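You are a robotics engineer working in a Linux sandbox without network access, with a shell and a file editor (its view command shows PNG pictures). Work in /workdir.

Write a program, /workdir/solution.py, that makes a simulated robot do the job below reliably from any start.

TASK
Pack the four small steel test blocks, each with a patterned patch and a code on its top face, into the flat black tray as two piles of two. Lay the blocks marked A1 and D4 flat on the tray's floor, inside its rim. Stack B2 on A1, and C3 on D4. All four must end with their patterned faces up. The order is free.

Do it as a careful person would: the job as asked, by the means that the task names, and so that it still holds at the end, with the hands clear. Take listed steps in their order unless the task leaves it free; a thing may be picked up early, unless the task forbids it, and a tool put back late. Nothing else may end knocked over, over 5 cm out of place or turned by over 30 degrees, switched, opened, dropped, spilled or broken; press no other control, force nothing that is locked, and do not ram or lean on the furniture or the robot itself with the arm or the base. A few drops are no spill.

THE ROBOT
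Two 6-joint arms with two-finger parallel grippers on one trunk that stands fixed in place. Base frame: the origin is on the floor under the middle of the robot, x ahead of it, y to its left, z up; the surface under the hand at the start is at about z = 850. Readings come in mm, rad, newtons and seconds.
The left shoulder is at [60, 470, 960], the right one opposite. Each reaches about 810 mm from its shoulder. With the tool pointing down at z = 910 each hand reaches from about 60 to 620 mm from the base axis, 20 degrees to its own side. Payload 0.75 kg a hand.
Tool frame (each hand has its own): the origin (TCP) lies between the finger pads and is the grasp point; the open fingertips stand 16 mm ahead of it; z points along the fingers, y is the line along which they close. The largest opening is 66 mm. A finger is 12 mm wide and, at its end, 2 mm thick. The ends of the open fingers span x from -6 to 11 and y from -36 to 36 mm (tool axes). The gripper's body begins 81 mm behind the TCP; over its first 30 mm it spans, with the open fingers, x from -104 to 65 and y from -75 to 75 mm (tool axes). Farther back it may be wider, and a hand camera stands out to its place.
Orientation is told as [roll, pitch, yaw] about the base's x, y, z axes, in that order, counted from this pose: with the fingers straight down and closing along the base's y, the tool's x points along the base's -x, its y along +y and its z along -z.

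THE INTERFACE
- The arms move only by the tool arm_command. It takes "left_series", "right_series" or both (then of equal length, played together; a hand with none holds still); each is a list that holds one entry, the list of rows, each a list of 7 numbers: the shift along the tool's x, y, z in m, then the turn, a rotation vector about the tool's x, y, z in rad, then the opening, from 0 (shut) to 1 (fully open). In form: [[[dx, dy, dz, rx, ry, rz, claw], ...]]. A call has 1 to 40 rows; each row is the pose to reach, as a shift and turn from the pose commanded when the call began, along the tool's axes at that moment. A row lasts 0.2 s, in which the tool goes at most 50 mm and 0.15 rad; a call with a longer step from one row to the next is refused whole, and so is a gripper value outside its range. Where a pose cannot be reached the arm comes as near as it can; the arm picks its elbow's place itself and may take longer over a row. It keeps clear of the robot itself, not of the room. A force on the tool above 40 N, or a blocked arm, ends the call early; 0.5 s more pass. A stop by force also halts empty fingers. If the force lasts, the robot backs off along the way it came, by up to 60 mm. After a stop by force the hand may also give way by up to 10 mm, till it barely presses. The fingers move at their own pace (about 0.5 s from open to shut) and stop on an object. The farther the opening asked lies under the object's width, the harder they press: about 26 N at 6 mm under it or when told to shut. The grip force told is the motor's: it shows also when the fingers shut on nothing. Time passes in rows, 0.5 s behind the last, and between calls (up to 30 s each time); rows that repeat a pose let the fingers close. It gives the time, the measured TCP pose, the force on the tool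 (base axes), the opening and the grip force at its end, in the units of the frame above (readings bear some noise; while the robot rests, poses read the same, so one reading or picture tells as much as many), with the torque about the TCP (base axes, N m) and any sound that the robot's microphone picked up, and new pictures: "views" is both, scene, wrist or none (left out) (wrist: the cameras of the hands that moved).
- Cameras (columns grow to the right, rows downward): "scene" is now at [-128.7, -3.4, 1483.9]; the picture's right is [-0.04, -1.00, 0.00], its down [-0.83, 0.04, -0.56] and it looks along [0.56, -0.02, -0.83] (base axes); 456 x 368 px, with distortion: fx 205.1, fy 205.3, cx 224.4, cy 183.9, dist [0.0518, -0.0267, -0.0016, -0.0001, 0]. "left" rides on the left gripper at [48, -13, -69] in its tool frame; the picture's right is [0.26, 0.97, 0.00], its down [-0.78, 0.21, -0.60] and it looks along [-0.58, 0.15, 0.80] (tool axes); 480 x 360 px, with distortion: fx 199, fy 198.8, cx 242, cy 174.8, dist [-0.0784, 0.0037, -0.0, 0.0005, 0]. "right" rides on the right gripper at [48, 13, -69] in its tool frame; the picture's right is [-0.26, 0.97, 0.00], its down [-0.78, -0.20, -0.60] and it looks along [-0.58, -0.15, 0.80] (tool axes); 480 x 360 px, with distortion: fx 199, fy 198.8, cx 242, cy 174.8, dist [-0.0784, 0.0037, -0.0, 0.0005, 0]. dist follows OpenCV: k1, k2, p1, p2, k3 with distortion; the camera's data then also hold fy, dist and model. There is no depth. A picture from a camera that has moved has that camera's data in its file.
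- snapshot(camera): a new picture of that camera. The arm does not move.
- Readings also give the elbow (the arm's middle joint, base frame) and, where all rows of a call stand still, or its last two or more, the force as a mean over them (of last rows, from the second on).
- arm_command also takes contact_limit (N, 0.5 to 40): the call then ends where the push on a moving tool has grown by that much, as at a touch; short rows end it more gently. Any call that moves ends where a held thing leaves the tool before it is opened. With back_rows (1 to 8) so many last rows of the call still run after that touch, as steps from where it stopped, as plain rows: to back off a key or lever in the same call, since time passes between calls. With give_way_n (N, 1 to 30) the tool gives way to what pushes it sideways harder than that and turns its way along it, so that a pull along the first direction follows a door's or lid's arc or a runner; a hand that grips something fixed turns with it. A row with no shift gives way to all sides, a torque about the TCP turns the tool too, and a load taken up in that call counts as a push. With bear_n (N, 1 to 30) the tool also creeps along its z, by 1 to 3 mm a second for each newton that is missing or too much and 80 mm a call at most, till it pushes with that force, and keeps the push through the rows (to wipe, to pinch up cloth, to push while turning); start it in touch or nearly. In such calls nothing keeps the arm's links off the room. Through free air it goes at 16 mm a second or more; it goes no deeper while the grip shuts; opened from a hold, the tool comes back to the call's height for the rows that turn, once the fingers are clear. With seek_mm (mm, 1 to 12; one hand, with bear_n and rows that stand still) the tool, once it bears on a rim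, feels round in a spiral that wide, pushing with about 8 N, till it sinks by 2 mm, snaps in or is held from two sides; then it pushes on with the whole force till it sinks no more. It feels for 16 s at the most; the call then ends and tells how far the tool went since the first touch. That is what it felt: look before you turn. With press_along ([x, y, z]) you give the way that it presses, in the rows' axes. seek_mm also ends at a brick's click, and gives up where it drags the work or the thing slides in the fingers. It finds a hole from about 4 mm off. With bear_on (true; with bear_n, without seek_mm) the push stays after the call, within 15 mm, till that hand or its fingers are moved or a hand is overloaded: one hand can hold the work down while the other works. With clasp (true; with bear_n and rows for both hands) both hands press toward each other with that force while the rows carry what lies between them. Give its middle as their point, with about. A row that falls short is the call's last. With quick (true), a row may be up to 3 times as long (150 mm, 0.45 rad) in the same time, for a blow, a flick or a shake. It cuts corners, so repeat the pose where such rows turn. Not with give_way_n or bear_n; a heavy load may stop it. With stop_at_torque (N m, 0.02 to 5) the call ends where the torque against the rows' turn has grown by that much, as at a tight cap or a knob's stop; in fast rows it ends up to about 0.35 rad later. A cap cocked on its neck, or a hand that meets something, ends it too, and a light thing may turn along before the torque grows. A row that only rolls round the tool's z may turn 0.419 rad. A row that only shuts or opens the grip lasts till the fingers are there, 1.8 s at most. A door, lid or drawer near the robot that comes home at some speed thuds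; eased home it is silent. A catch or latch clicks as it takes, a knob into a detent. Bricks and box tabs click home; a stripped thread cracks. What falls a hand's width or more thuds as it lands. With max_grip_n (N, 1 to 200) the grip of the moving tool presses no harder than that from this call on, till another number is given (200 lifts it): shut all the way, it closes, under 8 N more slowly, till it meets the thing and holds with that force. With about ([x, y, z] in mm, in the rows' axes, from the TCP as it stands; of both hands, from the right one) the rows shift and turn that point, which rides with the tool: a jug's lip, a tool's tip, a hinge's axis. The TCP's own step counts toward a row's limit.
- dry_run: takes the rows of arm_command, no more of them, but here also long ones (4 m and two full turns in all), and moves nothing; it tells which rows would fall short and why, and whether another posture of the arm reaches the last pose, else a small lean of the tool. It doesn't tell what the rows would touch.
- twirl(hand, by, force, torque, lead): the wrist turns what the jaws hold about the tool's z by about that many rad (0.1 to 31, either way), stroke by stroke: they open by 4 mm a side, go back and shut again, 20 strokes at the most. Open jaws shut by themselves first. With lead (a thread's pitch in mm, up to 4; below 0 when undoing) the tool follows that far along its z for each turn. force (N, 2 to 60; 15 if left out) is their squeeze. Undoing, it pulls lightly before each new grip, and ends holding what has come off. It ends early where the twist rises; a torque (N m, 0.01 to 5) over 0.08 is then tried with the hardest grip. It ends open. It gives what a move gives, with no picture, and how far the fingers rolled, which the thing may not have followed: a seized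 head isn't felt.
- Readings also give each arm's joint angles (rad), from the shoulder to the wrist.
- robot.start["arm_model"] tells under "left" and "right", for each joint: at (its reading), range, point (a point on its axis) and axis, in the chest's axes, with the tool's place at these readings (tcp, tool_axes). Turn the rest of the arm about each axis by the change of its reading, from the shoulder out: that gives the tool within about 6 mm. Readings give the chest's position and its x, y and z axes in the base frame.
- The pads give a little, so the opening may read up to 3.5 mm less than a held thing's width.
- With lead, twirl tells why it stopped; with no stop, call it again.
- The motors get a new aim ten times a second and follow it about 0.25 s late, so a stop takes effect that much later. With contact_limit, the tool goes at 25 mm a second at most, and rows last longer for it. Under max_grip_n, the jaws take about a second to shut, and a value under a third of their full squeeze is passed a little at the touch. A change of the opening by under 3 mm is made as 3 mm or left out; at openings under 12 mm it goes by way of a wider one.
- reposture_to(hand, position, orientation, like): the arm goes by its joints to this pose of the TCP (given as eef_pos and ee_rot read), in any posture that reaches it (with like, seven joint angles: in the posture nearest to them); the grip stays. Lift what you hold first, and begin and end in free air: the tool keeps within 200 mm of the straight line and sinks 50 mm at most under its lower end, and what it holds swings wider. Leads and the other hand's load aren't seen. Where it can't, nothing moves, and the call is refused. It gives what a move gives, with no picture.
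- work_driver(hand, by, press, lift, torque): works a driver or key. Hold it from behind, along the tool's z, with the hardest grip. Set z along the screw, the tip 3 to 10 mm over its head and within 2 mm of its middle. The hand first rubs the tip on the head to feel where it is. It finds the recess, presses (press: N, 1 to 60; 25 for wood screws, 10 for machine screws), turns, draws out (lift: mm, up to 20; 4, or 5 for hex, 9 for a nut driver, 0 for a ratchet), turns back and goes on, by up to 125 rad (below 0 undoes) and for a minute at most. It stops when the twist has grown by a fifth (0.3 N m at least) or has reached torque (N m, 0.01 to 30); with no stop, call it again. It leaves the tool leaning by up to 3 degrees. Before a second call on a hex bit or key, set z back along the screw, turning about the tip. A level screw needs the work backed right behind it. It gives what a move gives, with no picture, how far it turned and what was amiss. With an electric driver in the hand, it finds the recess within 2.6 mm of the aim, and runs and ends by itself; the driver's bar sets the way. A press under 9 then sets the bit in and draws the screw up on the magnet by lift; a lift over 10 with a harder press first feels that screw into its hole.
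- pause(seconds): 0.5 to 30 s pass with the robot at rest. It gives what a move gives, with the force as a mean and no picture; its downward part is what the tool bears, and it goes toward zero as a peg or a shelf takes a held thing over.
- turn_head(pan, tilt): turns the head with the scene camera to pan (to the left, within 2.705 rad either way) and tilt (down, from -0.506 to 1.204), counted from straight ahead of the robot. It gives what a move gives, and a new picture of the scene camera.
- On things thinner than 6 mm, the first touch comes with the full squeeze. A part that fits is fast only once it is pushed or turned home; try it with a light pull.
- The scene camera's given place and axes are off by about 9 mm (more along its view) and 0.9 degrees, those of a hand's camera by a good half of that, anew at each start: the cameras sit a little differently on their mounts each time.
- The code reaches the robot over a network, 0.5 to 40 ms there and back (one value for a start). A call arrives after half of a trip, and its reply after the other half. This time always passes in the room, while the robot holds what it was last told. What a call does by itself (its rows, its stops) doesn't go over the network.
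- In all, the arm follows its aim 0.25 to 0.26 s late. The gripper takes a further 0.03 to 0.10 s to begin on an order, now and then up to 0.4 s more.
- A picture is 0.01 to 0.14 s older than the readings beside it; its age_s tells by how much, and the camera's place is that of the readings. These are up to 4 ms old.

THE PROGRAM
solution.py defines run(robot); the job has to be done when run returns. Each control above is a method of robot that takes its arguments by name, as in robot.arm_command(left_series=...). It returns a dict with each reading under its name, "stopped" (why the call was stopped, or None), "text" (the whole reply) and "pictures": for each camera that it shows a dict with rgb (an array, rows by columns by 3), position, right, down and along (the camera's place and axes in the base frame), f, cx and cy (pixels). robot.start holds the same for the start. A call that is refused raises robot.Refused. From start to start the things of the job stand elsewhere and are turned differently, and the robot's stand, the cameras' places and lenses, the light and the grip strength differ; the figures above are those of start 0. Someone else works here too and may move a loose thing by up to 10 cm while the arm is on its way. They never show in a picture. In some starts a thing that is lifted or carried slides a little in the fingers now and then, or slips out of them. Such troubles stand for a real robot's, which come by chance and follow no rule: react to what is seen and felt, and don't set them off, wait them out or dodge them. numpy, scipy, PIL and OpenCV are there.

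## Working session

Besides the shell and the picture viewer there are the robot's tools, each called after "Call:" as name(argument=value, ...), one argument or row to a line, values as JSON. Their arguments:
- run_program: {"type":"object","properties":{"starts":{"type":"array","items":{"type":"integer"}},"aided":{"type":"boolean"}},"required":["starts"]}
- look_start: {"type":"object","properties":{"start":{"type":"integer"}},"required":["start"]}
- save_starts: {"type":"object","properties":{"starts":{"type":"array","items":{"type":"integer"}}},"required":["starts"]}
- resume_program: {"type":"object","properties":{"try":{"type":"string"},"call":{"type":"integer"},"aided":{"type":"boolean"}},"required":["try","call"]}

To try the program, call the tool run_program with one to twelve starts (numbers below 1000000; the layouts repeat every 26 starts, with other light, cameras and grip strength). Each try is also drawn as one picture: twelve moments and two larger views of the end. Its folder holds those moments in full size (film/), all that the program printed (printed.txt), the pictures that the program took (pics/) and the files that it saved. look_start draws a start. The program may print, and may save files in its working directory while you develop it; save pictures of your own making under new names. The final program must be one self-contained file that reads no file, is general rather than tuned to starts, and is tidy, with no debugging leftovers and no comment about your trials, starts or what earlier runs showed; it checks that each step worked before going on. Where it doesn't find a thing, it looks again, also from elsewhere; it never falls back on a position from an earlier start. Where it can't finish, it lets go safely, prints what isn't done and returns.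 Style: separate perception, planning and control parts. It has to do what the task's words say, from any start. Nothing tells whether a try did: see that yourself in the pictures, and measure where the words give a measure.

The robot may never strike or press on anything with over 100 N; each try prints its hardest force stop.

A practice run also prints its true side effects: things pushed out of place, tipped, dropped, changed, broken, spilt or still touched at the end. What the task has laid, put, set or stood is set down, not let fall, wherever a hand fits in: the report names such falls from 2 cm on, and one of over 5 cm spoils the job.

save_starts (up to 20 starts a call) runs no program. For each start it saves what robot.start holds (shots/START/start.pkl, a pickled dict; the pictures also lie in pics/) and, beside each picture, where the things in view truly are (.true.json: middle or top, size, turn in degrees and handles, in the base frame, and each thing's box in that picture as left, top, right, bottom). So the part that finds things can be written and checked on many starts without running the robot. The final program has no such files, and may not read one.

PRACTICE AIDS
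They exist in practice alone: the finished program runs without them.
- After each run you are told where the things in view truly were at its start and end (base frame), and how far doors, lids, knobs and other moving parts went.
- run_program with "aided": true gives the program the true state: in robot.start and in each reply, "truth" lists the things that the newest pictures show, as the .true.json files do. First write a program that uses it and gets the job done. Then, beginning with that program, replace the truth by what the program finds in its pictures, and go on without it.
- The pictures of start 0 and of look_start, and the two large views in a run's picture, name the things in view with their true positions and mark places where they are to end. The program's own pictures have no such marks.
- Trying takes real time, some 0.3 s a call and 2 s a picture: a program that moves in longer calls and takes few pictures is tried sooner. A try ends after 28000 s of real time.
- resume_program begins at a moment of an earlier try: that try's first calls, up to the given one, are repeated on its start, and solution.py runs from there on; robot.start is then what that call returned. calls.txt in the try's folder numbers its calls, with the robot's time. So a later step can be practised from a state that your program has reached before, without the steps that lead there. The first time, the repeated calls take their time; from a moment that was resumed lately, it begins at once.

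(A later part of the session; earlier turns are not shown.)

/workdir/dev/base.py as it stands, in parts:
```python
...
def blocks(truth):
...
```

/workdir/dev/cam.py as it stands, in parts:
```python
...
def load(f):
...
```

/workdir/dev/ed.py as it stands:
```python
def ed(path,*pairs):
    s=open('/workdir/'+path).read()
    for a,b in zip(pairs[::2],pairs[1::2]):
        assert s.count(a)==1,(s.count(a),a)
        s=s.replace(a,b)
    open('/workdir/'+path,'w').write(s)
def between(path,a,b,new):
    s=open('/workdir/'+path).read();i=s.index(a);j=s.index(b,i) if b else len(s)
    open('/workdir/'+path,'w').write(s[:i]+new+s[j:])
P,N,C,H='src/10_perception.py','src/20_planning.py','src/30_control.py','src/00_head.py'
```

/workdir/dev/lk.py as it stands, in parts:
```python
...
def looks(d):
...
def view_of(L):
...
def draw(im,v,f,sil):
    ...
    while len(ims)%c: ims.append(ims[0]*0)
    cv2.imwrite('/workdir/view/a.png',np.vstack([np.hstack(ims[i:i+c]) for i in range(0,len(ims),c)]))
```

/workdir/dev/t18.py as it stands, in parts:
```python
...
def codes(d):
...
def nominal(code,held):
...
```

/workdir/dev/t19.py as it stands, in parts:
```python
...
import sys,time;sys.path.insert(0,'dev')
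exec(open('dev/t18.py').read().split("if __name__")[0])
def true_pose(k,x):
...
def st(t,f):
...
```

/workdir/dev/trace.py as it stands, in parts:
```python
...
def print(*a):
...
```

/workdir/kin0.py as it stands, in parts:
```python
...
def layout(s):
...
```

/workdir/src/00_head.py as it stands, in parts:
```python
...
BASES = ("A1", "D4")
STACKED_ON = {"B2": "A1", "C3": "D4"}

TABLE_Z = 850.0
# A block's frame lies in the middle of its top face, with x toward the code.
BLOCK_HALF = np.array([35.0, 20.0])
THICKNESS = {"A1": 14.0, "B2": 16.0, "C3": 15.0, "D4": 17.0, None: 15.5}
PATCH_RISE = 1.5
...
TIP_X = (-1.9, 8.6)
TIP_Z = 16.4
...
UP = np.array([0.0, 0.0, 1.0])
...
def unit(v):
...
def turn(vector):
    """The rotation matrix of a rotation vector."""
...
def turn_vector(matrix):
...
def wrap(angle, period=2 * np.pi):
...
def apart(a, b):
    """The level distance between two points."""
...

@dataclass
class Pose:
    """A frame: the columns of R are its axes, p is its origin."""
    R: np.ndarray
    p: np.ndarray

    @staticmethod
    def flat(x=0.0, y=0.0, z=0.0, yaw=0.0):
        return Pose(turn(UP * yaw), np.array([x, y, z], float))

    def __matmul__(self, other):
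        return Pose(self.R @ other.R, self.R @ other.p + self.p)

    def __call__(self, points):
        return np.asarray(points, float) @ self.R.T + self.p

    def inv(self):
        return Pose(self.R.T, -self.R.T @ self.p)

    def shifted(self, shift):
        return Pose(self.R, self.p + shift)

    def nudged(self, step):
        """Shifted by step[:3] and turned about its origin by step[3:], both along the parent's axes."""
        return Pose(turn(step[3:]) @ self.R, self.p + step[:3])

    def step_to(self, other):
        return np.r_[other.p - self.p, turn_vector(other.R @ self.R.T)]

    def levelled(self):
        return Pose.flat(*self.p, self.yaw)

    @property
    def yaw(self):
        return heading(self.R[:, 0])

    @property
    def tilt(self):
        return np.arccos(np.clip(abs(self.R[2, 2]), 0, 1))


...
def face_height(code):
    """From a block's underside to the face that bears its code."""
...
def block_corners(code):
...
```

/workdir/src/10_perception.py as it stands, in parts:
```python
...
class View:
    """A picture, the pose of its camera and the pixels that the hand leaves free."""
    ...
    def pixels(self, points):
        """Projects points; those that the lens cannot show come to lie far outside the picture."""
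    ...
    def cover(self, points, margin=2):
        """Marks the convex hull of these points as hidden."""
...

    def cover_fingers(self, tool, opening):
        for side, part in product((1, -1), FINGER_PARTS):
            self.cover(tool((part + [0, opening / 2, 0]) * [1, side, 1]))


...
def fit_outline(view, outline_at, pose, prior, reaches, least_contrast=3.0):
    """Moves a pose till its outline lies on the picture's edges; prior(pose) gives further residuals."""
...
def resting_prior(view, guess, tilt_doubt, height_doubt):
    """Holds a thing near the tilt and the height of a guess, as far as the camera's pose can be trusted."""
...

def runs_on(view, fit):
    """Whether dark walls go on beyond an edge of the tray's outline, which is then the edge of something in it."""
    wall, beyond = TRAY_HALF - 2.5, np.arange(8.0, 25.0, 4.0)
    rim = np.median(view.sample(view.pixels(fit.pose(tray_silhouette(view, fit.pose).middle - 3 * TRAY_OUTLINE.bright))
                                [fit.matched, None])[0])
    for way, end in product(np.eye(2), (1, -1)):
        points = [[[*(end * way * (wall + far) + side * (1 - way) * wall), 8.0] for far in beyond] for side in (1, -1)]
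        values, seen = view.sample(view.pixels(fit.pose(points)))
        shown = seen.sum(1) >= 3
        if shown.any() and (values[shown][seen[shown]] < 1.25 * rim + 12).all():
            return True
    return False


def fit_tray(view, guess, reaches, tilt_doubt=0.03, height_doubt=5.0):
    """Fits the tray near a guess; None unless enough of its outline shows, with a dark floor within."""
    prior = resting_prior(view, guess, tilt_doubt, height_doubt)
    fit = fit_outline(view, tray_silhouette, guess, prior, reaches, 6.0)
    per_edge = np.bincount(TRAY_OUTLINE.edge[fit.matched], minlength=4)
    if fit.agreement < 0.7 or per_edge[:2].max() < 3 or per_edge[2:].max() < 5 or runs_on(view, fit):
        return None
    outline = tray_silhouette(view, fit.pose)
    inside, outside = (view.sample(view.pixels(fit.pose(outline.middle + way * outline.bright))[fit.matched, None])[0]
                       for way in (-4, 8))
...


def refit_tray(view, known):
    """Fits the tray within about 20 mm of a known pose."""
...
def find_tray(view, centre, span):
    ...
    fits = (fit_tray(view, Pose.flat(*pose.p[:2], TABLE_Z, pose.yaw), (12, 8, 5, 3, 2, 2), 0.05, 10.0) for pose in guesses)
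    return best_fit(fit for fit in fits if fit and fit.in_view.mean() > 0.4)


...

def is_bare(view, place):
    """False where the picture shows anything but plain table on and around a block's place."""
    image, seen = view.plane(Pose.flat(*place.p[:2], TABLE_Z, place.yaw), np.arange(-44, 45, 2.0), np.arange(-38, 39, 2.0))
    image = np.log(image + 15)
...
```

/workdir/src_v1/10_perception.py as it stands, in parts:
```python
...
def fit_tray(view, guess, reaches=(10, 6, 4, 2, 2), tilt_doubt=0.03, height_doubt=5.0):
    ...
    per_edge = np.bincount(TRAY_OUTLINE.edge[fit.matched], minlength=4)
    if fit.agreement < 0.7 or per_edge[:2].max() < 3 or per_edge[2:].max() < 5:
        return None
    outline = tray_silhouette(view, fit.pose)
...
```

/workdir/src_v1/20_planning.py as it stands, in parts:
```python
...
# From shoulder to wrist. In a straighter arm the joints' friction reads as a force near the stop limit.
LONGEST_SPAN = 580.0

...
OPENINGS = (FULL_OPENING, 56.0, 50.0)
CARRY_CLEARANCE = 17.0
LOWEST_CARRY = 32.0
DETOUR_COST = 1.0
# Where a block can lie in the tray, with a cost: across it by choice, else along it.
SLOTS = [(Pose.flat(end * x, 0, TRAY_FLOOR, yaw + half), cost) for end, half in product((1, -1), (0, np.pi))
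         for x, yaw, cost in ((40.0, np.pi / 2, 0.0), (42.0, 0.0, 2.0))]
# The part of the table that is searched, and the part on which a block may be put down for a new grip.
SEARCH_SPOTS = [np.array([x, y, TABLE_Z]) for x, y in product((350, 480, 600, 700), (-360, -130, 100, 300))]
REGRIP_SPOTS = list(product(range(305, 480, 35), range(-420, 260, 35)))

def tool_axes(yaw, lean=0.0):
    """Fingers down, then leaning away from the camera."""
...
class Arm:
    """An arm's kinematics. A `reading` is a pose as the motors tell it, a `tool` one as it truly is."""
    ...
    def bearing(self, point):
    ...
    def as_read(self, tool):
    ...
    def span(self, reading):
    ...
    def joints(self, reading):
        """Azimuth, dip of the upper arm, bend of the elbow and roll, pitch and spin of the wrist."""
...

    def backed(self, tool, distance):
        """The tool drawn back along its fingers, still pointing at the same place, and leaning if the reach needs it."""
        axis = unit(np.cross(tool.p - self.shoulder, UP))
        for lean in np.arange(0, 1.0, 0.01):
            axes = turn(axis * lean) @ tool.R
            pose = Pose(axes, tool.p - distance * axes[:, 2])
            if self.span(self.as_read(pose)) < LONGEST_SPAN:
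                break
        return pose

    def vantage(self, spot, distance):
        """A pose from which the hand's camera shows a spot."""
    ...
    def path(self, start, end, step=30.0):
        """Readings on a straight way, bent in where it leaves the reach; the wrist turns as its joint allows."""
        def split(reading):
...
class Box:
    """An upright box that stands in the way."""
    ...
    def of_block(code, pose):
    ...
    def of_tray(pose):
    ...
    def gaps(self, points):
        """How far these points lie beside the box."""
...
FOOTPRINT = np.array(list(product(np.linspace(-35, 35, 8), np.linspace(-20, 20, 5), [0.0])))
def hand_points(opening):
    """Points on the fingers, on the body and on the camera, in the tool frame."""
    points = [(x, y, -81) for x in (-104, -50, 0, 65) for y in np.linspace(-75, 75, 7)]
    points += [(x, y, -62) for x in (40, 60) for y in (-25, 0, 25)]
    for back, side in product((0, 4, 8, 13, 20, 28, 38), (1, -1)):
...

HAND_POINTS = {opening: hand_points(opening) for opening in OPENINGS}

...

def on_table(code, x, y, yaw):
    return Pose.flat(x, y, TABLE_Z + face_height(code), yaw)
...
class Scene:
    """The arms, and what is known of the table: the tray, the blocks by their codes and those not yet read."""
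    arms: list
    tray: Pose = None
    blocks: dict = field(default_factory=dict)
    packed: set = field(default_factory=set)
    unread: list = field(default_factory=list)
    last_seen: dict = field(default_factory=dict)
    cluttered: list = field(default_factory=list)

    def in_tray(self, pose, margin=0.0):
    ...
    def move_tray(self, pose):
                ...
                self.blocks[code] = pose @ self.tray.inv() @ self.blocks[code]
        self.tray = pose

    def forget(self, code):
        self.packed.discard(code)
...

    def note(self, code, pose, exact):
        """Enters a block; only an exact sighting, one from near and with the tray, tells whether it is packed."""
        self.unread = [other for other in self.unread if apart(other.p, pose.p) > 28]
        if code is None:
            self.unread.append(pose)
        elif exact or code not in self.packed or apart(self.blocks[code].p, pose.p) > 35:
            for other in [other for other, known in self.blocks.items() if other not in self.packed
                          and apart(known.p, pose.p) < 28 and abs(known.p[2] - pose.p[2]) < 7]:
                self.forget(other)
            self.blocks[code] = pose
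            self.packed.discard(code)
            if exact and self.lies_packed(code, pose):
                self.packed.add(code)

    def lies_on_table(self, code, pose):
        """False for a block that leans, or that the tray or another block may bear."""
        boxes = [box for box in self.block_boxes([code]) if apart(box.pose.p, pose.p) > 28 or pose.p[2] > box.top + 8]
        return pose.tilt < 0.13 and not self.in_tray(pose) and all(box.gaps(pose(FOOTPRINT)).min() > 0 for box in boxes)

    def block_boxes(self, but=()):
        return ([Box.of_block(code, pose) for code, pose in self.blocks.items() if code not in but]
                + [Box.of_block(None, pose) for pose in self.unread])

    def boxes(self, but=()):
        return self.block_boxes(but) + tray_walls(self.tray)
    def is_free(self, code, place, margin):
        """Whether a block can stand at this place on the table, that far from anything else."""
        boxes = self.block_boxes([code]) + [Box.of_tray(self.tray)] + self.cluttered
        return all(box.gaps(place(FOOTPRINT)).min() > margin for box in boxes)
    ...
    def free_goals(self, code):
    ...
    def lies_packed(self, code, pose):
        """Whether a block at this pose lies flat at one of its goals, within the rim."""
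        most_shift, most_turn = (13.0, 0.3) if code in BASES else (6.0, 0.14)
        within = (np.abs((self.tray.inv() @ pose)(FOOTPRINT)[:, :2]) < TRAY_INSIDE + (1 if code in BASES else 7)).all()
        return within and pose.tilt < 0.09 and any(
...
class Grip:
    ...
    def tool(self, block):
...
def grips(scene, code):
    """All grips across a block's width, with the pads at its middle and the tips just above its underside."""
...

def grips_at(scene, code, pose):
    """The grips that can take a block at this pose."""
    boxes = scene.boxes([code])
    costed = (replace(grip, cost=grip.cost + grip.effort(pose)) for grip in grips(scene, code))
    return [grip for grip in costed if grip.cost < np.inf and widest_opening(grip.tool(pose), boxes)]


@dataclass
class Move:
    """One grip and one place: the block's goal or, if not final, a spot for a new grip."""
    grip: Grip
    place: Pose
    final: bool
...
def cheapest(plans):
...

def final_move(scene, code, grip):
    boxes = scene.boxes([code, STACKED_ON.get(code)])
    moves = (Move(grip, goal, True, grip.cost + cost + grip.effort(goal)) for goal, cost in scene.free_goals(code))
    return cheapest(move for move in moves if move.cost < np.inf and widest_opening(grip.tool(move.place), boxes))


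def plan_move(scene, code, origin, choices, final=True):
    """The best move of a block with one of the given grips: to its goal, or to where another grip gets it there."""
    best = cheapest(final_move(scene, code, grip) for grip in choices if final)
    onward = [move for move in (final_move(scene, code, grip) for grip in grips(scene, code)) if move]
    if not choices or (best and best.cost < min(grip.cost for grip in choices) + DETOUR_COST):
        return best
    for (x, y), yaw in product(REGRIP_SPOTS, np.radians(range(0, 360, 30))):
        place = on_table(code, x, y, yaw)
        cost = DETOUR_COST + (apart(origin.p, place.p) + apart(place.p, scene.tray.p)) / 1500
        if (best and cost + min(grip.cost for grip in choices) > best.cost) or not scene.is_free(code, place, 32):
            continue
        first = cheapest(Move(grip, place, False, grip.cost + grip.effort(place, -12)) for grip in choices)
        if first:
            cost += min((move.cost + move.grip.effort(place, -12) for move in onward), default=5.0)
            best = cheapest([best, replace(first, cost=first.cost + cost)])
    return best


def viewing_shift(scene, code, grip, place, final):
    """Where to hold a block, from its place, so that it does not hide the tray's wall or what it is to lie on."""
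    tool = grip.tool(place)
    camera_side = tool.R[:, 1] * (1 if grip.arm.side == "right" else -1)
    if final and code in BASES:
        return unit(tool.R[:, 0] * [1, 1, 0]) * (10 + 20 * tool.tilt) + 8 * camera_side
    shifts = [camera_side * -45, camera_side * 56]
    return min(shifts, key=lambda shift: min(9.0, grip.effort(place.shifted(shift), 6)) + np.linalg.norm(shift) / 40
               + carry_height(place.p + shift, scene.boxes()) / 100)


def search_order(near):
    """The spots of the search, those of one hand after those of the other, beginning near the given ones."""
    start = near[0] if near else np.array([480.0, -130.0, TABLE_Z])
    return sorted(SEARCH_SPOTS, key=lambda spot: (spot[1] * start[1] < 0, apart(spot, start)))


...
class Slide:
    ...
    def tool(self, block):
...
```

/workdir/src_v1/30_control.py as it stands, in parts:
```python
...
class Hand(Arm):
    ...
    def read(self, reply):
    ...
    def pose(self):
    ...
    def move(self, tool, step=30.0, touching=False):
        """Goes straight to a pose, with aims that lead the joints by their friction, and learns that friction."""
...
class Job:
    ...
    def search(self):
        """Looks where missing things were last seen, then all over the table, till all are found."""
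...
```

```bash
cd /workdir; sed -E 's/ +/ /g; s/\[ /[/g; s/ \]/]/g' /tmp/block.txt | grep -E " H "; echo; sed -E 's/ +/ /g; s/\[ /[/g; s/ \]/]/g' /tmp/tray.txt | awk '!($1=="start4" && $2>66)' | awk '/ H / || /---/ || !/a(0.9|1.0)/'
```

```text
start3 17 D4 H 0.48 d119 [0.2 -2.3 2.6] [-0.3 -0.8 -2.6] v0.44 a1.00 D4
start3 21 A1 H 0.75 d130 [1.3 -1. 0.1] [0.3 0.4 -2.8] v0.65 a0.97 A1
start0 16 D4 H 0.79 d124 [2.2 0.7 1.3] [-0.7 1.3 -3.4] v0.69 a1.00 D4
start0 23 A1 H 0.94 d132 [1.3 -0.5 0.6] [-1. 0.3 -4.] v0.92 a1.00 A1
start0 28 D4 H 0.60 d124 [3.5 -0.8 -1.] [-3.9 0.4 -3.6] v0.56 a1.00 D4
start9 15 A1 H 0.85 d118 [1.2 1.8 -1.4] [-0.3 0.3 0.9] v0.73 a1.00 A1
start9 21 A1 H 0.83 d120 [-1. 0.5 4.1] [-0.5 0. -0.7] v0.75 a0.97 
start9 32 A1 H 0.56 d137 [0.4 -1.2 -0.7] [0.2 -0.2 -1.3] v0.56 a1.00 
start9 36 D4 H 0.77 d120 [1.8 0.6 4.9] [-0.6 0.2 -2.1] v0.67 a1.00 D4
start9 37 D4 H 0.67 d176 [4.8 0.3 2.8] [-0.8 -0.4 -1.4] v0.58 a1.00 
start9 63 D4 H 0.71 d142 [-2.3 -0.8 2.] [-1. -0.1 -1.6] v0.71 a1.00 
start18 29 A1 H 0.71 d139 [0.8 1.3 2.9] [-0.4 0.8 0.3] v0.69 a1.00 
start18 51 D4 H 0.67 d133 [7.4 -5.5 0.] [-0.2 -0.8 -2.7] v0.75 a1.00 D4

start3 7 H 0.48 d130 [-0.1 -2.3 1.] [0.5 0.1 -2.8] v0.50 a1.00 
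start3 8 H 0.35 d138 ---
start3 9 H 0.35 d140 [0.6 -1. 0.6] [0.1 0.1 -2.8] v0.29 a1.00 
start3 12 0.21 d165 ---
start3 13 H 0.44 d149 [3.2 -5.9 -0.4] [-0.7 -0. -2.8] v0.54 a1.00 
start3 18 0.85 d219 [-0.6 -4.4 -0.4] [-1. 0.7 -1.9] v0.81 a0.87 
start3 21 H 0.52 d139 ---
start3 22 1.00 d222 [1.2 -4.3 -0.] [-0.9 -1.5 -2.2] v1.00 a0.83 
start0 8 H 0.48 d134 [4.9 -2.6 1.8] [0.1 0.1 -4.] v0.50 a1.00 
start0 12 H 0.67 d149 [-2.2 -4.7 -1.2] [-0.6 0.2 -3.3] v0.62 a1.00 
start0 16 H 0.31 d152 ---
start0 23 H 0.56 d147 [2. 2.3 2.6] [-4.7 1.3 -3.2] v0.50 a0.96 
start0 25 0.90 d218 [1. -3.1 0.8] [0.8 -0.9 -3.2] v0.81 a0.87 
start0 26 0.81 d203 [1.3 -2.8 -0.6] [-0.5 0.2 -3.2] v0.75 a0.86 
start0 27 0.65 d145 [2. -2.9 -0.6] [2.7 0.2 -3.5] v0.60 a0.86 
start0 28 H 0.21 d154 [10.4 -23.4 -0.2] [-0. 0.2 -3.3] v0.29 a0.86 
start0 29 0.85 d226 [1.8 -2.3 2.3] [-0.4 0.2 -3.2] v0.85 a0.88 
start0 30 0.85 d217 [0.1 -2.8 0.3] [0. -0.6 -3.2] v0.79 a0.87 
start4 10 H 0.56 d134 [3.2 2.5 -0.4] [0.6 0.2 1.] v0.48 a1.00 
start4 18 H 0.60 d147 [-0.5 4.3 0.6] [-0.7 0.8 1.] v0.56 a1.00 
start4 19 H 0.31 d229 [0.3 12.4 -4.] [0.6 -0.4 1.3] v0.29 a1.00 
start4 26 H 0.60 d150 [0.2 0.9 0.9] [-0.7 0.7 0.9] v0.56 a1.00 
start4 28 0.54 d260 ---
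start4 29 0.23 d214 ---
start4 34 0.54 d260 ---
start4 35 0.27 d217 ---
start4 41 H 0.65 d136 [0.9 3.3 2.2] [0. -0.4 0.9] v0.60 a1.00 
start4 45 H 0.54 d152 [0.3 3.2 -2.3] [0. -0. 0.7] v0.60 a1.00 
start4 47 0.58 d262 ---
start4 48 0.29 d216 ---
start4 53 H 0.65 d142 [0.9 2.6 -2.] [0.3 -0.6 0.6] v0.62 a1.00 
start4 54 H 0.67 d153 [0.7 1.6 -1.4] [0. 0.2 0.7] v0.60 a1.00 
start4 56 0.56 d264 ---
start4 57 0.29 d219 ---
start4 63 H 0.62 d143 [1.3 2.6 -1.5] [0.1 -0.3 0.7] v0.58 a1.00 
start4 64 H 0.65 d147 [1.4 2.2 -1.5] [0.2 -0.1 0.6] v0.62 a1.00 
start9 7 H 0.58 d148 [-1.7 -2.1 0.1] [-1.9 -0.6 -1.7] v0.54 a0.96 
start9 10 0.35 d219 ---
start9 11 H 0.52 d148 [-0.2 0.6 6.2] [-0.3 0.3 -1.2] v0.56 a0.96 
start9 15 H 0.38 d145 ---
start9 16 H 0.33 d213 [3.1 2.4 1.7] [-0.1 0. 0.6] v0.40 a0.95 
start9 17 H 0.31 d209 [3. 2.3 1.8] [-0.2 0.1 0.5] v0.44 a0.95 
start9 21 H 0.25 d149 ---
start9 25 0.65 d140 [0.8 6.3 -1.1] [-0.3 2.8 -0.8] v0.60 a0.83 
start9 27 0.81 d201 [-0.5 2.8 0.5] [0. -0.1 -0.6] v0.79 a0.89 
start9 28 0.65 d142 [0.9 6.6 -1.2] [-0.1 2.9 -0.8] v0.60 a0.83 
start9 31 0.65 d143 [0.9 6.5 -1.1] [-0.3 3. -0.9] v0.62 a0.83 
start9 32 H 0.54 d137 [-1.1 4. 0.4] [0. 0.2 -1.3] v0.56 a0.96 
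start9 36 H 0.42 d129 [3.4 -1. 6.2] [-0.9 -0. -1.5] v0.42 a0.95 
start9 37 H 0.65 d183 [4.5 0.4 2.5] [0.2 -0.7 -1.8] v0.69 a0.91 
start9 45 0.73 d299 [3.3 -1.6 -1.2] [-0.1 0.6 0.6] v0.62 a0.87 
start9 63 H 0.62 d157 [-2.1 -2.1 2.6] [-1.1 -0.4 -1.] v0.50 a0.92 
start18 3 0.35 d236 ---
start18 8 H 0.65 d143 [-1. 1.5 3.] [0.9 0.1 0.8] v0.58 a1.00 
start18 10 0.81 d288 ---
start18 11 0.60 d242 ---
start18 12 H 0.62 d146 [4.5 -3.5 2.4] [-0.7 0.2 -2.9] v0.62 a0.97 
start18 16 H 0.60 d235 [17.9 -6.8 -8.7] [-1.4 -2.7 -3.5] v0.60 a1.00 
start18 25 H 0.60 d143 [4.6 -3.1 3.2] [-0.5 -0. -2.8] v0.58 a0.93 
start18 27 0.42 d218 [-1.2 0.8 -2.1] [0.3 1. -0.4] v0.38 a0.83 
start18 29 H 0.75 d169 [3.4 2. 2.4] [-0.7 1.2 -0.4] v0.62 a0.97 
start18 33 0.60 d291 ---
start18 35 0.23 d175 ---
start18 36 0.69 d175 [4. -3.8 -6.1] [0.3 0.5 -0.9] v0.69 a0.82 
start18 39 0.71 d132 [7. 0.5 -0.1] [-1.4 -0.7 -0.7] v0.62 a0.80 
start18 41 0.71 d255 [8.5 14. -4.1] [1.8 -0.5 -4.3] v0.62 a0.80 
start18 44 0.29 d180 ---
start18 47 0.31 d182 ---
start18 48 0.62 d290 [1.2 -1.4 -0.4] [-0.2 0.8 -0.6] v0.56 a0.89 
start18 50 0.54 d255 [14.5 -4.2 1.3] [0.2 -0. -2.2] v0.52 a0.80 
start18 51 H 0.46 d135 ---
start18 52 H 0.27 d188 [-3.5 -18.4 -10.7] [-1.8 0.6 -5.2] v0.27 a1.00 
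start18 59 0.21 d299 ---
```

```bash
cd /workdir; cat > dev/t20.py <<'E'
"""montage of tray refits with the true blocks masked"""
import sys,time;sys.path.insert(0,'dev')
exec(open('dev/t19.py').read().split("if __name__")[0])
ims=[]
for a in sys.argv[1:]:
    if '_' in a: d=a;cs=codes(d);continue
    L=looks(d)[int(a)-1];v,tool=view_of(L);c=cs[L['n']];t=true_pose('tray',L['truth']['tray'])
    if 'held' in L: v.cover((tool@nominal(c,Pose(*L['held'])))(block_corners(c)))
    for k,x in L['truth'].items():
        if k!='tray' and apart(x['centre'],t.p)<70 and not('held' in L and k==c): v.cover(true_pose(k,x)(block_corners(k)))
    f=refit_tray(v,t);g=f or fit_outline(v,tray_silhouette,t,resting_prior(v,t,.03,5),(10,6,4,2,2),6.)
    print(d,a,st(t,f),'' if f else (st(t,g),runs_on(v,g)))
    im=L['picture']['rgb'][...,::-1].copy();draw(im,v,g,tray_silhouette);im[v.free==0,0]=np.minimum(im[v.free==0,0].astype(int)+35,255)
    cv2.putText(im,f'{d} #{a}',(4,235),0,0.5,(0,255,255));ims.append(im[:240])
while len(ims)%3: ims.append(ims[0]*0)
cv2.imwrite('/workdir/view/a.png',np.vstack([np.hstack(ims[i:i+3]) for i in range(0,len(ims),3)]))
E
python3 dev/t20.py 008_start18 10 11 51 36 39 50 007_start3 8 21 008_start9 15 25 008_start0 27 28
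```

```text
Traceback (most recent call last):
  File "/workdir/dev/t20.py", line 3, in <module>
    exec(open('dev/t19.py').read().split("if __name__")[0])
    ~~~~^^^^^^^^^^^^^^^^^^^^^^^^^^^^^^^^^^^^^^^^^^^^^^^^^^^
  File "<string>", line 3
    exec(open('dev/t18.py').read().split("
                                         ^
SyntaxError: unterminated string literal (detected at line 3)
```

View /workdir/view/a.png

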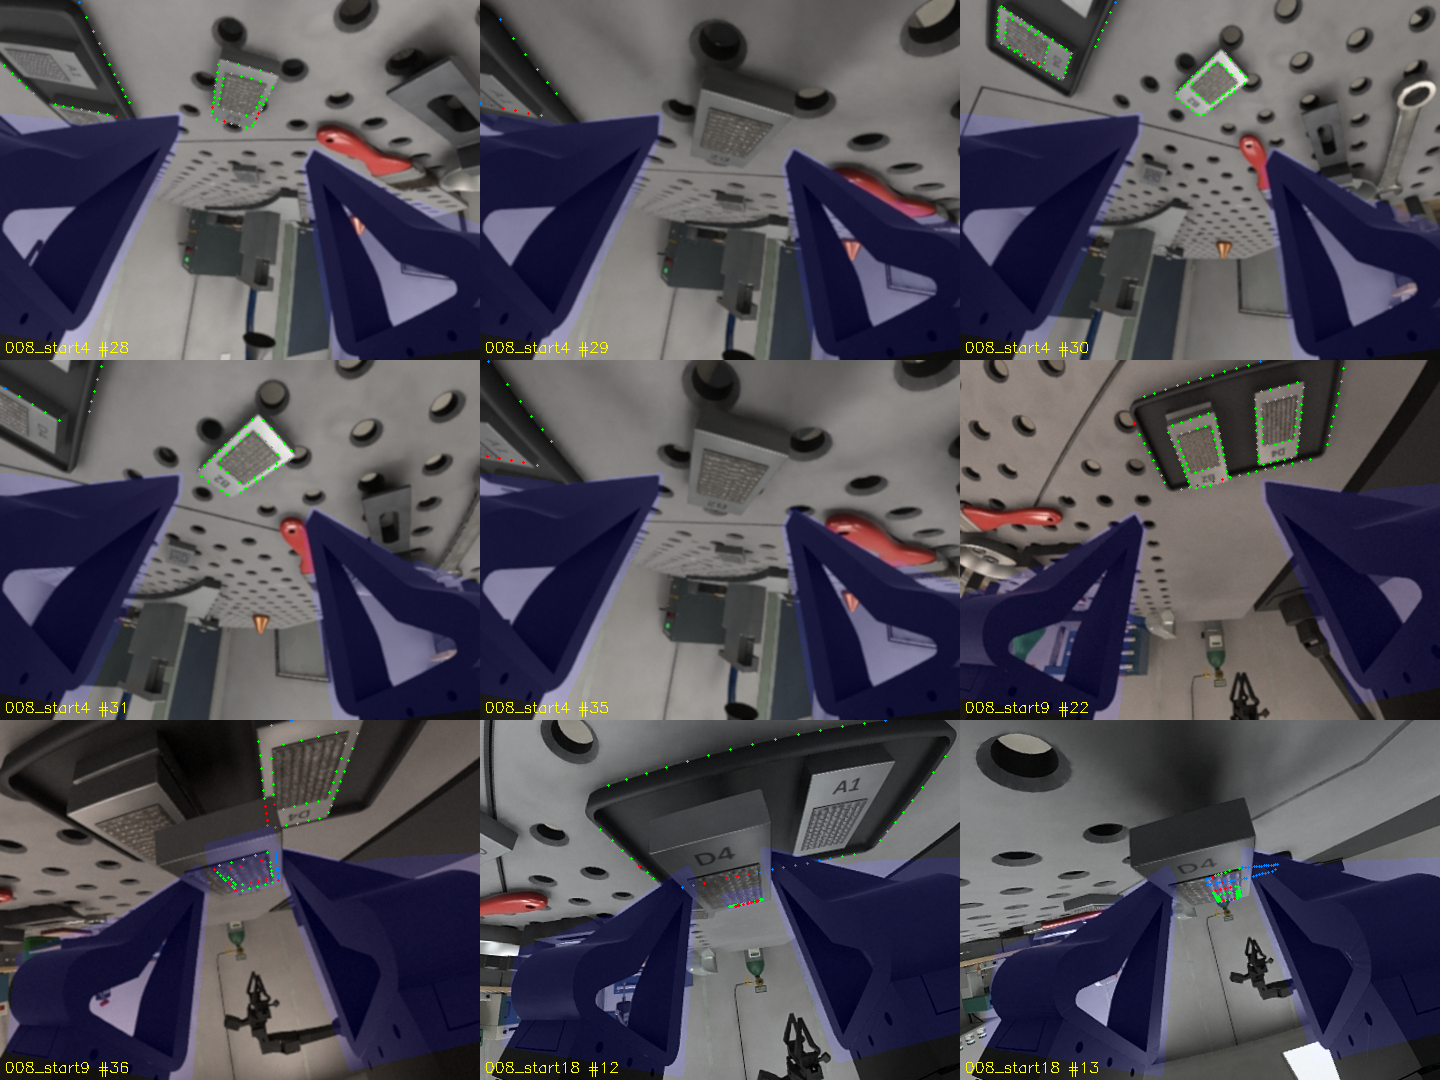

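```bash
cd /workdir; cat > dev/lib.py <<'E'
import sys,pickle,re,time;sys.path.insert(0,'/workdir')
for f in('00_head','10_perception','20_planning'): exec(open(f'/workdir/src/{f}.py').read())
np.set_printoptions(precision=1,suppress=True,linewidth=170)
_C={}
def looks(d):
    if d not in _C: _C[d]=pickle.load(open(f'/workdir/runs/{d}/trace.pkl','rb'))['looks']
    return _C[d]
def view_of(L):
    tool=Pose(*L['pose']);v=View(L['picture'],tool@Pose(*L['mount']));v.cover_fingers(tool,L['width']);return v,tool
def draw(im,v,f,sil):
    O=sil(v,f.pose)
    for u,m,iv in zip(v.pixels(f.pose(O.middle)),f.matched,f.in_view):
        if np.abs(u).max()<2000: cv2.circle(im,tuple(np.round(u).astype(int)),1,(0,255,0) if m else (0,0,255) if iv else (255,128,0),-1)
def codes(d):
    out={};c=None
    for l in open(f'/workdir/runs/{d}/trace.txt'):
        m=re.search(r'(TAKE|SLIDE) (\w\w)',l)
        if m: c=m[2]
        m=re.search(r' look (\d+)',l)
        if m: out[int(m[1])]=c
    return out
def nominal(code,held):
    gs=[g for g in grips(Scene([Arm('left')]),code)]
    return min(gs,key=lambda g:np.linalg.norm(turn_vector(g.held.R@held.R.T))).held
def true_pose(k,x):
    if k=='tray': return Pose.flat(*x['centre'][:2],TABLE_Z,np.radians(x['yaw']))
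    return Pose.flat(*x['centre'][:2],x['centre'][2]+THICKNESS[k]/2-PATCH_RISE,np.radians(x['yaw'])+np.pi)
def st(t,f):
    if not f: return '---'
    s=t.step_to(f.pose);return f"{s[:3]} {np.degrees(s[3:])} v{f.in_view.mean():.2f} a{f.agreement:.2f} {f.code or ''}"
def save(ims,c=3,path='/workdir/view/a.png'):
    c=min(c,len(ims))
    while len(ims)%c: ims.append(ims[0]*0)
    cv2.imwrite(path,np.vstack([np.hstack(ims[i:i+c]) for i in range(0,len(ims),c)]))
E
sed -i "3s/.*/from lib import */" dev/t20.py
python3 dev/t20.py 008_start18 10 11 51 36 39 50 007_start3 8 21 008_start9 15 25 008_start0 27 28
```

```text
008_start18 10 --- ('[-5.6 22.5  0.2] [ 0.  -0.  -0.6] v0.50 a0.38 ', False)
008_start18 11 --- ('[16.7 -4.6  3.1] [-0.3 -1.4 -5.3] v0.29 a0.93 ', False)
008_start18 51 --- ('[5.6 1.2 0.8] [-0.6 -0.7 -3.1] v0.42 a0.90 ', False)
008_start18 36 [-0.9  0.4  0.1] [-0.1  0.5 -0.8] v0.54 a0.92  
008_start18 39 [-1.  0.  1.] [-0.4 -0.4 -0.7] v0.52 a0.84  
008_start18 50 [14.6 -3.6  1.1] [ 0.2  0.1 -2.2] v0.38 a0.89  
007_start3 8 --- ('[-0.1 -1.5  1.1] [ 0.9 -0.6 -3. ] v0.42 a0.75 ', False)
007_start3 21 --- ('[-1.7  0.9  1.5] [-1.4 -3.2 -2.5] v0.46 a0.95 ', True)
008_start9 15 --- ('[1.5 2.6 0.1] [-0.   0.1  0.7] v0.29 a0.79 ', False)
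008_start9 25 [-1.9  5.7 -2.5] [-0.1  1.9 -0.9] v0.46 a0.95  
008_start0 27 [ 5.5 -2.1 -0.5] [ 2.1  0.1 -3.5] v0.48 a1.00  
008_start0 28 --- ('[ 5.3  0.6 -0. ] [ 0.   0.  -3.5] v0.12 a1.00 ', False)
```

View /workdir/view/a.png

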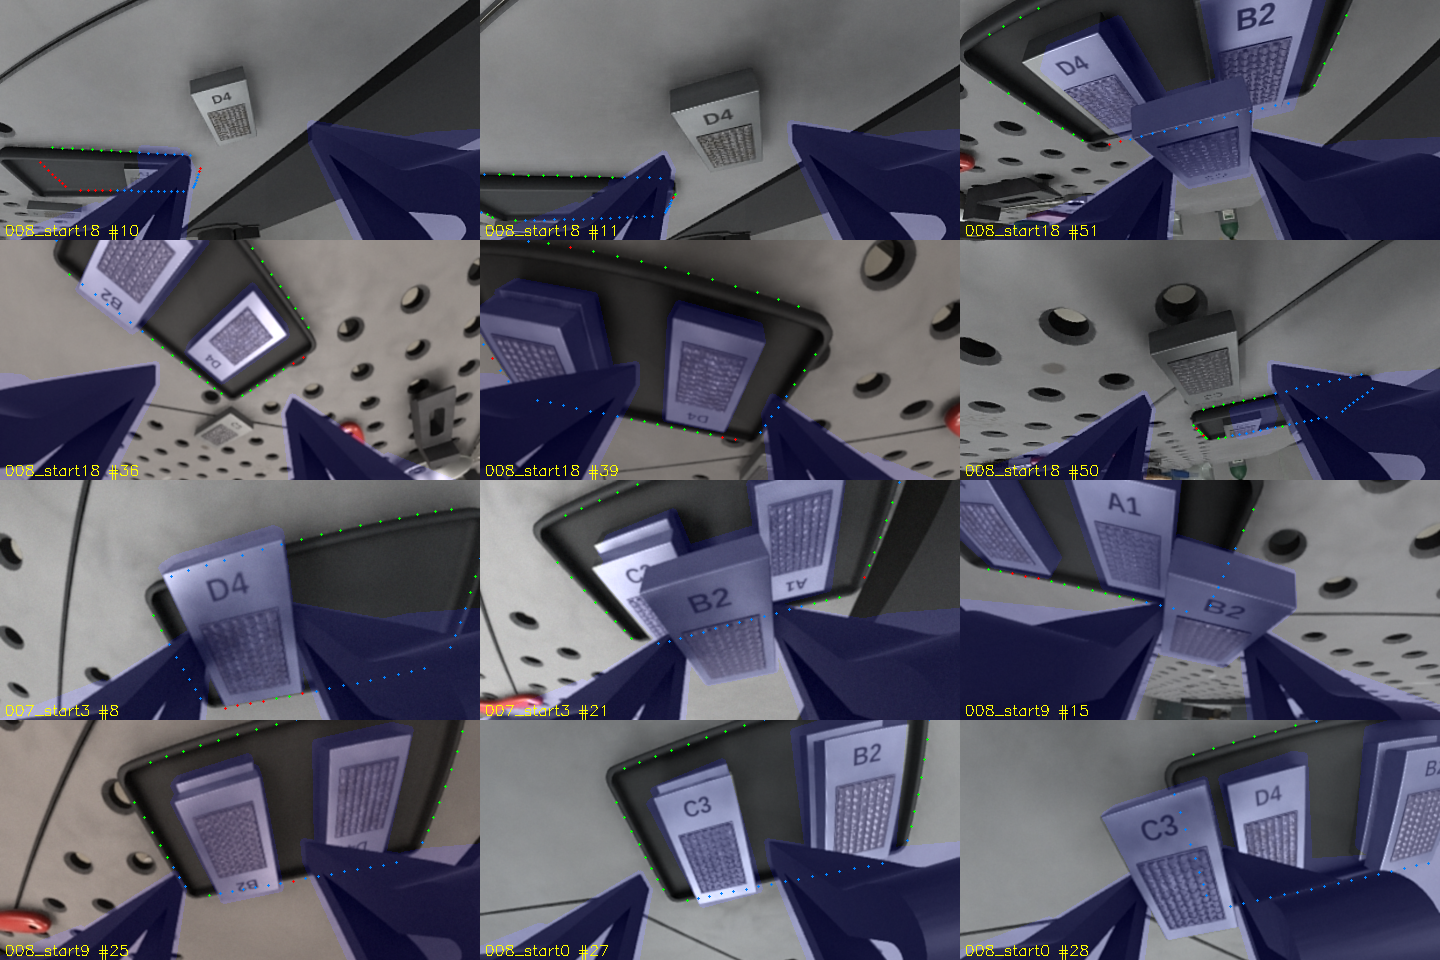

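```bash
cd /workdir; PYTHONPATH=dev python3 - <<'E'
from ed import *
between(P,'def runs_on(','def fit_tray(','')
ed(P," or per_edge[2:].max() < 5 or runs_on(view, fit):"," or per_edge[2:].max() < 5:")
ed(P,"if fit and fit.in_view.mean() > 0.4)","if fit and fit.in_view.mean() > 0.4 and fit.agreement > 0.8)")
between(P,'\n\ndef is_bare(',None,'')
ed(P,'''    def cover_fingers(self''','''    def cover_block(self, code, pose):
        self.cover(pose(block_corners(code)))

    def cover_fingers(self''')

ed(N,"LONGEST_SPAN = 580.0","LONGEST_SPAN = 576.0")
ed(N,'''DETOUR_COST = 1.0
''','''DETOUR_COST = 1.0
FAILURE_COST = 0.6
HOOK_OPENING = 22.0
''')
ed(N,"product(range(305, 480, 35), range(-420, 260, 35))","product(range(315, 500, 35), range(-420, 260, 35))")
between(N,'    def backed(','    def vantage(','''    def backed(self, tool, distance):
        """The tool drawn back along its fingers and still pointing at the same place, leaning as the arm needs it."""
        axis = unit(np.cross(tool.p - self.shoulder, UP))
        for lean in sorted(np.arange(-0.6, 1.0, 0.01), key=abs):
            axes = turn(axis * lean) @ tool.R
            pose = Pose(axes, tool.p - distance * axes[:, 2])
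            if self.span(self.as_read(pose)) < LONGEST_SPAN and self.joints(self.as_read(pose))[4] > 0.35:
                break
        return pose

''')
ed(N,"for x in (40, 60) for y in (-25, 0, 25)]","for x in (40, 56) for y in (-22, 0, 22)]")
between(N,'HAND_POINTS = ','def on_table(','''HAND_POINTS = {opening: hand_points(opening) for opening in (*OPENINGS, HOOK_OPENING)}


def has_room(tool, opening, boxes, room):
    points = tool(HAND_POINTS[opening])
    return points[:, 2].min() > TABLE_Z - 1 and all(
        (box.gaps(points)[points[:, 2] < box.top + 1] > room).all() for box in boxes)


def widest_opening(tool, boxes):
    """How far the fingers can be open at this pose with room to spare; None if they do not fit in."""
    return next((opening for opening, room in zip(OPENINGS, (7.0, 4.0, 2.0)) if has_room(tool, opening, boxes, room)), None)


def carry_heights(points, boxes):
    """The heights of a block's underside along a way: low, and rising in time over what lies near it."""
    needs = [box.top + CARRY_CLEARANCE - 0.6 * np.maximum(box.gaps(points) - 55, 0) for box in boxes]
    return np.maximum(np.max(needs, axis=0), TABLE_Z + LOWEST_CARRY)


''')
ed(N,'''    tray: Pose = None
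''','''    tray: Pose = None
    tray_found: bool = False
''','''    cluttered: list = field(default_factory=list)
''','''    failures: list = field(default_factory=list)

    def missing(self):
        return [code for code in CODES if code not in self.blocks] + ["the tray"] * (not self.tray_found)

    def undone(self):
        return [code for code in CODES if code not in self.packed]
''','''        self.tray = pose

''','''        self.tray, self.tray_found = pose, True

    def lose_tray(self):
        self.tray_found = False
        self.last_seen["the tray"] = self.tray.p

''')
between(N,'    def note(','    def lies_on_table(','''    def note(self, code, pose, exact):
        """Enters a block; only an exact sighting, one from near and with the tray, tells whether it is packed."""
        self.unread = [other for other in self.unread if apart(other.p, pose.p) > 28]
        if code is None:
            self.unread.append(pose)
        elif code not in self.packed or np.linalg.norm(self.blocks[code].p - pose.p) > (9 if exact else 35):
            for other in [other for other, known in self.blocks.items() if other not in self.packed
                          and apart(known.p, pose.p) < 28 and abs(known.p[2] - pose.p[2]) < 7]:
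                self.forget(other)
            self.blocks[code] = pose
            self.packed.discard(code)
            if exact and self.lies_packed(code, pose):
                self.packed.add(code)

    def failure_cost(self, arm, tool):
        """Grows with each time that this arm has failed at about this pose."""
        steps = [tool.step_to(pose) for other, pose in self.failures if other is arm]
        return FAILURE_COST * sum(np.linalg.norm(step[:3]) < 25 and np.linalg.norm(step[3:]) < 0.13 for step in steps)

''')
between(N,'    def block_boxes(','    def boxes(','''    def block_boxes(self, but=()):
        return [Box.of_block(code, pose) for code, pose in self.blocks.items() if code not in but]

''')
ed(N," + [Box.of_tray(self.tray)] + self.cluttered"," + [Box.of_tray(self.tray)]")
ed(N,"else (6.0, 0.14)","else (8.0, 0.15)","(1 if code in BASES else 7)","(1 if code in BASES else 9)")
between(N,'def grips_at(','@dataclass\nclass Move','''def grips_at(scene, code, pose):
    """The grips that can take a block at this pose."""
    boxes = scene.boxes([code])
    costed = (replace(grip, cost=grip.cost + grip.effort(pose) + scene.failure_cost(grip.arm, grip.tool(pose)))
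              for grip in grips(scene, code))
    return [grip for grip in costed if grip.cost < np.inf and widest_opening(grip.tool(pose), boxes)]


''')
ed(N,'''class Move:
    """One grip and one place: the block's goal or, if not final, a spot for a new grip."""
''','''class Move:
    """One grip on a block and one place: its goal or, if not final, a spot for a new grip."""
    code: str
''')
between(N,'def final_move(','def search_order(','''def final_move(scene, code, grip):
    boxes = scene.boxes([code, STACKED_ON.get(code)])
    moves = (Move(code, grip, goal, True, grip.cost + cost + grip.effort(goal) + scene.failure_cost(grip.arm, grip.tool(goal)))
             for goal, cost in scene.free_goals(code))
    return cheapest(move for move in moves if move.cost < np.inf and widest_opening(grip.tool(move.place), boxes))


def plan_move(scene, code, origin, choices, aside=False):
    """The best move of a block with one of these grips: to its goal, or to where another grip gets it there.

    A block that is only to be put aside goes to a free spot, whether or not its goal can be reached from there.
    """
    best = cheapest(final_move(scene, code, grip) for grip in choices if not aside)
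    least = min((grip.cost for grip in choices), default=np.inf)
    if not choices or (best and best.cost < least + DETOUR_COST):
        return best
    onward = [move for move in (final_move(scene, code, grip) for grip in grips(scene, code)) if move]
    for (x, y), yaw in product(REGRIP_SPOTS, np.radians(range(0, 360, 30))):
        place = on_table(code, x, y, yaw)
        cost = DETOUR_COST + (apart(origin.p, place.p) + apart(place.p, scene.tray.p)) / 1500
        if (best and least + cost > best.cost) or not scene.is_free(code, place, 32):
            continue
        first = cheapest(Move(code, grip, place, False, grip.cost + grip.effort(place, -12)) for grip in choices)
        if first:
            cost += min([move.cost + move.grip.effort(place, -12) for move in onward] + [5.0 if aside else np.inf])
            best = cheapest([best, replace(first, cost=first.cost + cost)])
    return best


def viewing_shifts(scene, code, grip, place):
    """Where to hold a block, from its goal, so that it hides neither the tray's wall nor what it is to lie on."""
    tool = grip.tool(place)
    camera_side = tool.R[:, 1] * (1 if grip.arm.side == "right" else -1)
    if code in BASES:
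        ahead = unit(tool.R[:, 0] * [1, 1, 0]) * (10 + 20 * tool.tilt)
        shifts = [ahead + 8 * camera_side, ahead - 30 * camera_side, ahead + 35 * camera_side]
    else:
        shifts = [camera_side * -45, camera_side * 56]
    return sorted(shifts, key=lambda shift: min(9.0, grip.effort(place.shifted(shift), 5)) + np.linalg.norm(shift) / 40
                  + carry_heights(place.p + shift, scene.boxes())[0] / 100)


''')
between(N,'@dataclass\nclass Slide',None,'''@dataclass
class Slide:
    """A block that no grip can take is drawn over the table, against the heading `way`.

    Two fingertips hook behind it or, where they do not reach that far, press on its top.
    """
    code: str
    arm: Arm
    way: float
    hooked: bool
    length: float = 0.0
    cost: float = 0.0

    @property
    def ahead(self):
        return turn(UP * self.way)[:, 0]

    @property
    def depth(self):
        """How far below the block's top the tips are sent."""
        return THICKNESS[self.code] - 4.0 if self.hooked else 24.0

    def far_side(self, block):
        """How far beyond the block's middle both tips are clear of it."""
        ahead, across = (vector @ block.R[:, :2] for vector in (self.ahead, np.cross(UP, self.ahead)))
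        starts = np.outer((1, -1), across) * (HOOK_OPENING / 2 + 2)
        return ((BLOCK_HALF - np.sign(ahead) * starts) / (np.abs(ahead) + 1e-6)).min(1).max() + 9.0

    def tool(self, block, drawn=0.0):
        """The tips level with the block's top, and the hand as upright as an easy reach allows."""
        tip = block.p + UP * PATCH_RISE + self.ahead * (self.hooked * self.far_side(block) - drawn)
        for lean in np.radians(np.arange(10, 55.1, 1.5)):
            axes = tool_axes(self.way, lean)
            tool = Pose(axes, tip - axes @ [TIP_X[1], 0, TIP_Z])
            if self.arm.span(self.arm.as_read(tool)) < LONGEST_SPAN - 14:
                break
        return tool

    def effort(self, block, slack=0.0):
        return self.arm.effort(self.tool(block), slack)


def plan_slide(scene, code):
    """The shortest free slide after which a block is easy to grip or, if it only was pressed on, to hook."""
    pose, slides = scene.blocks[code], []
    boxes = [box for box in scene.boxes([code]) if box.top > pose.p[2] - face_height(code) + 3]
    room = [min(14.0, box.gaps(pose(FOOTPRINT)).min()) - 0.5 for box in boxes]
    for arm, swerve, hooked in product(scene.arms, np.radians(range(-180, 180, 15)), (True, False)):
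        slide = Slide(code, arm, arm.bearing(pose.p) + swerve, hooked)
        start = slide.tool(pose)
        base_cost = arm.effort(start) + start.tilt + abs(swerve) / 4 + scene.failure_cost(arm, start) + 1.5 * (not hooked)
        # Two tips turn the side that they meet square to the way.
        squared = Pose.flat(*pose.p, pose.yaw + hooked * wrap(slide.way - pose.yaw, np.pi / 2))
        for length in range(0, 171 if hooked else 71, 10):
            tool = slide.tool(pose, length)
            ends = [block.shifted(-length * slide.ahead) for block in (pose, squared if length > 20 else pose)]
            if (base_cost + arm.effort(tool) == np.inf
                    or not has_room(tool.shifted(-UP * slide.depth * hooked), HOOK_OPENING, boxes, 4.0)
                    or any(box.gaps(end(FOOTPRINT)).min() < least for box, least in zip(boxes, room) for end in ends)):
                break
            if length > 0:
                after = sum(min([grip.cost for grip in grips_at(scene, code, end) if grip.effort(end, -12) < np.inf]
                                + [3.0 - length / 100]) for end in ends)
                slides.append(replace(slide, length=length, cost=base_cost + length / 200 + after))
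    return cheapest(slides)


def plan_step(scene):
    """The easiest move of a block, the lower ones first; else a slide; else a move that clears the tray."""
    def moves(codes, aside):
        for code in codes:
            yield plan_move(scene, code, scene.blocks[code], grips_at(scene, code, scene.blocks[code]), aside)

    due = [code for code in scene.undone() if code in BASES] or scene.undone()
    stray = [code for code in scene.undone() if scene.in_tray(scene.blocks[code])]
    return (cheapest(moves(due, False)) or cheapest(moves(stray, True))
            or cheapest(plan_slide(scene, code) for code in due))
''')
ed(H,'''STACKED_ON = {"B2": "A1", "C3": "D4"}
''','''STACKED_ON = {"B2": "A1", "C3": "D4"}
CODES = (*BASES, *STACKED_ON)
''')
E
cat > dev/t16.py <<'E'
import sys,pickle,glob,time;sys.path.insert(0,'dev');sys.path.insert(0,'.')
exec(open('src/00_head.py').read());exec(open('src/20_planning.py').read())
from kin0 import layout
def lean(g): return round(np.degrees(g.held.tilt))
for s in map(int,sys.argv[1:]):
    B,T=layout(s);sc=Scene([Arm('left'),Arm('right')],Pose.flat(*T['centre'][:2],TABLE_Z,np.radians(T['yaw'])));t0=time.time();o=''
    for k,b in B.items(): sc.blocks[k]=on_table(k,*b['centre'][:2],np.radians(b['yaw'])+np.pi)
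    for step in range(14):
        if not sc.undone(): break
        m=plan_step(sc)
        if m is None: o+=' STUCK';break
        c=m.code;p=sc.blocks[c]
        if isinstance(m,Move):
            sp=m.grip.arm.joints(m.grip.tool(m.place))[5];sp0=m.grip.arm.joints(m.grip.tool(p))[5]
            o+=f" {c}{m.grip.arm.side[0].upper()}{lean(m.grip)}"+('*' if abs(sp)>1.7 or abs(sp0)>1.7 else '')+(('' if abs((sc.tray.inv()@m.place).R[0,0])<.5 else '=') if m.final else f'>({m.place.p[0]:.0f},{m.place.p[1]:.0f})')
            sc.blocks[c]=m.place
            if m.final: assert sc.lies_packed(c,m.place);sc.packed.add(c)
        else:
            t=m.tool(p);o+=f" {c}{'hook' if m.hooked else 'press'}-{m.arm.side[0]}{np.degrees(t.tilt):.0f}/s{np.degrees(m.way-m.arm.bearing(p.p)):.0f}/{m.length:.0f}/span{m.arm.span(t):.0f}"
            sc.blocks[c]=Pose.flat(*(p.p-m.length*m.ahead),p.yaw+m.hooked*wrap(m.way-p.yaw,np.pi/2))
    print(s,o,f'{time.time()-t0:.0f}s')
E
(python3 dev/t16.py $(seq 0 12) > /tmp/a.txt & python3 dev/t16.py $(seq 13 25) > /tmp/b.txt; wait; cat /tmp/a.txt /tmp/b.txt)
```

```text
0  D4R0 A1R25 C3R10 B2hook-r49/s0/170/span560 B2R0 6s
1  D4R0 A1R25 C3R0 B2hook-r55/s0/170/span560 B2R0 4s
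2  D4R0 A1R30 C3R45* B2hook-r55/s45/170/span562 B2R10 3s
3  D4R0 A1R5 C3R5 B2R20 0s
4  D4R0 A1L0>(315,70) A1R15 B2L35*>(315,70) B2R15 C3hook-r38/s0/150/span560 C3R0 18s
5  D4R0 A1L25 C3R20 B2L45 0s
6  D4R0 A1R15 C3R5 B2R30 0s
7  D4R0 A1L25 C3R5 B2L25 0s
8  D4R0 A1R25 C3R0 B2R40* 0s
9  D4R0 A1R15 B2L35 C3R40* 0s
10  D4R0 A1L25* C3R20* B2R35* 0s
11  D4R0 A1R30* B2L45 C3hook-r25/s0/100/span562 C3R0 8s
12  D4R0 A1R25* C3R10 B2hook-r48/s30/170/span559 B2R0 4s
13  D4R0 A1L25 C3R35* B2R40* 0s
14  D4R0 A1L0>(315,70) A1R15 C3R15 B2L15>(315,70) B2R15 13s
15  D4R0 A1L10>(315,0) A1R10 C3R0 B2R45* 8s
16  D4R0 A1R15 C3R0 B2R25* 0s
17  D4R10 A1R40 C3R10 B2hook-r55/s-15/30/span570 B2R35 13s
18  A1L10 D4R30* B2L15 C3hook-r53/s0/170/span558 C3R30* 4s
19  D4R0 A1R30* B2R35* C3press-r48/s0/70/span560 C3R25* 2s
20  D4R0 A1L25* B2L35 C3hook-r41/s0/160/span561 C3R0 6s
21  D4R0 A1R40* C3R35 B2R35 9s
22  D4R0 A1L15>(350,0) A1R10 C3hook-r24/s0/100/span557 C3R0 B2press-r46/s0/70/span562 B2hook-r37/s0/120/span561 B2R0 20s
23  D4R0 A1L10>(315,0) A1R10 C3R30 B2L25>(315,-35) B2R10 13s
24  D4R0 A1R15 C3R5 B2press-r48/s0/70/span559 B2R25 2s
25  D4R0 A1L35 C3R25 B2hook-l26/s0/110/span560 B2L35* 13s
```

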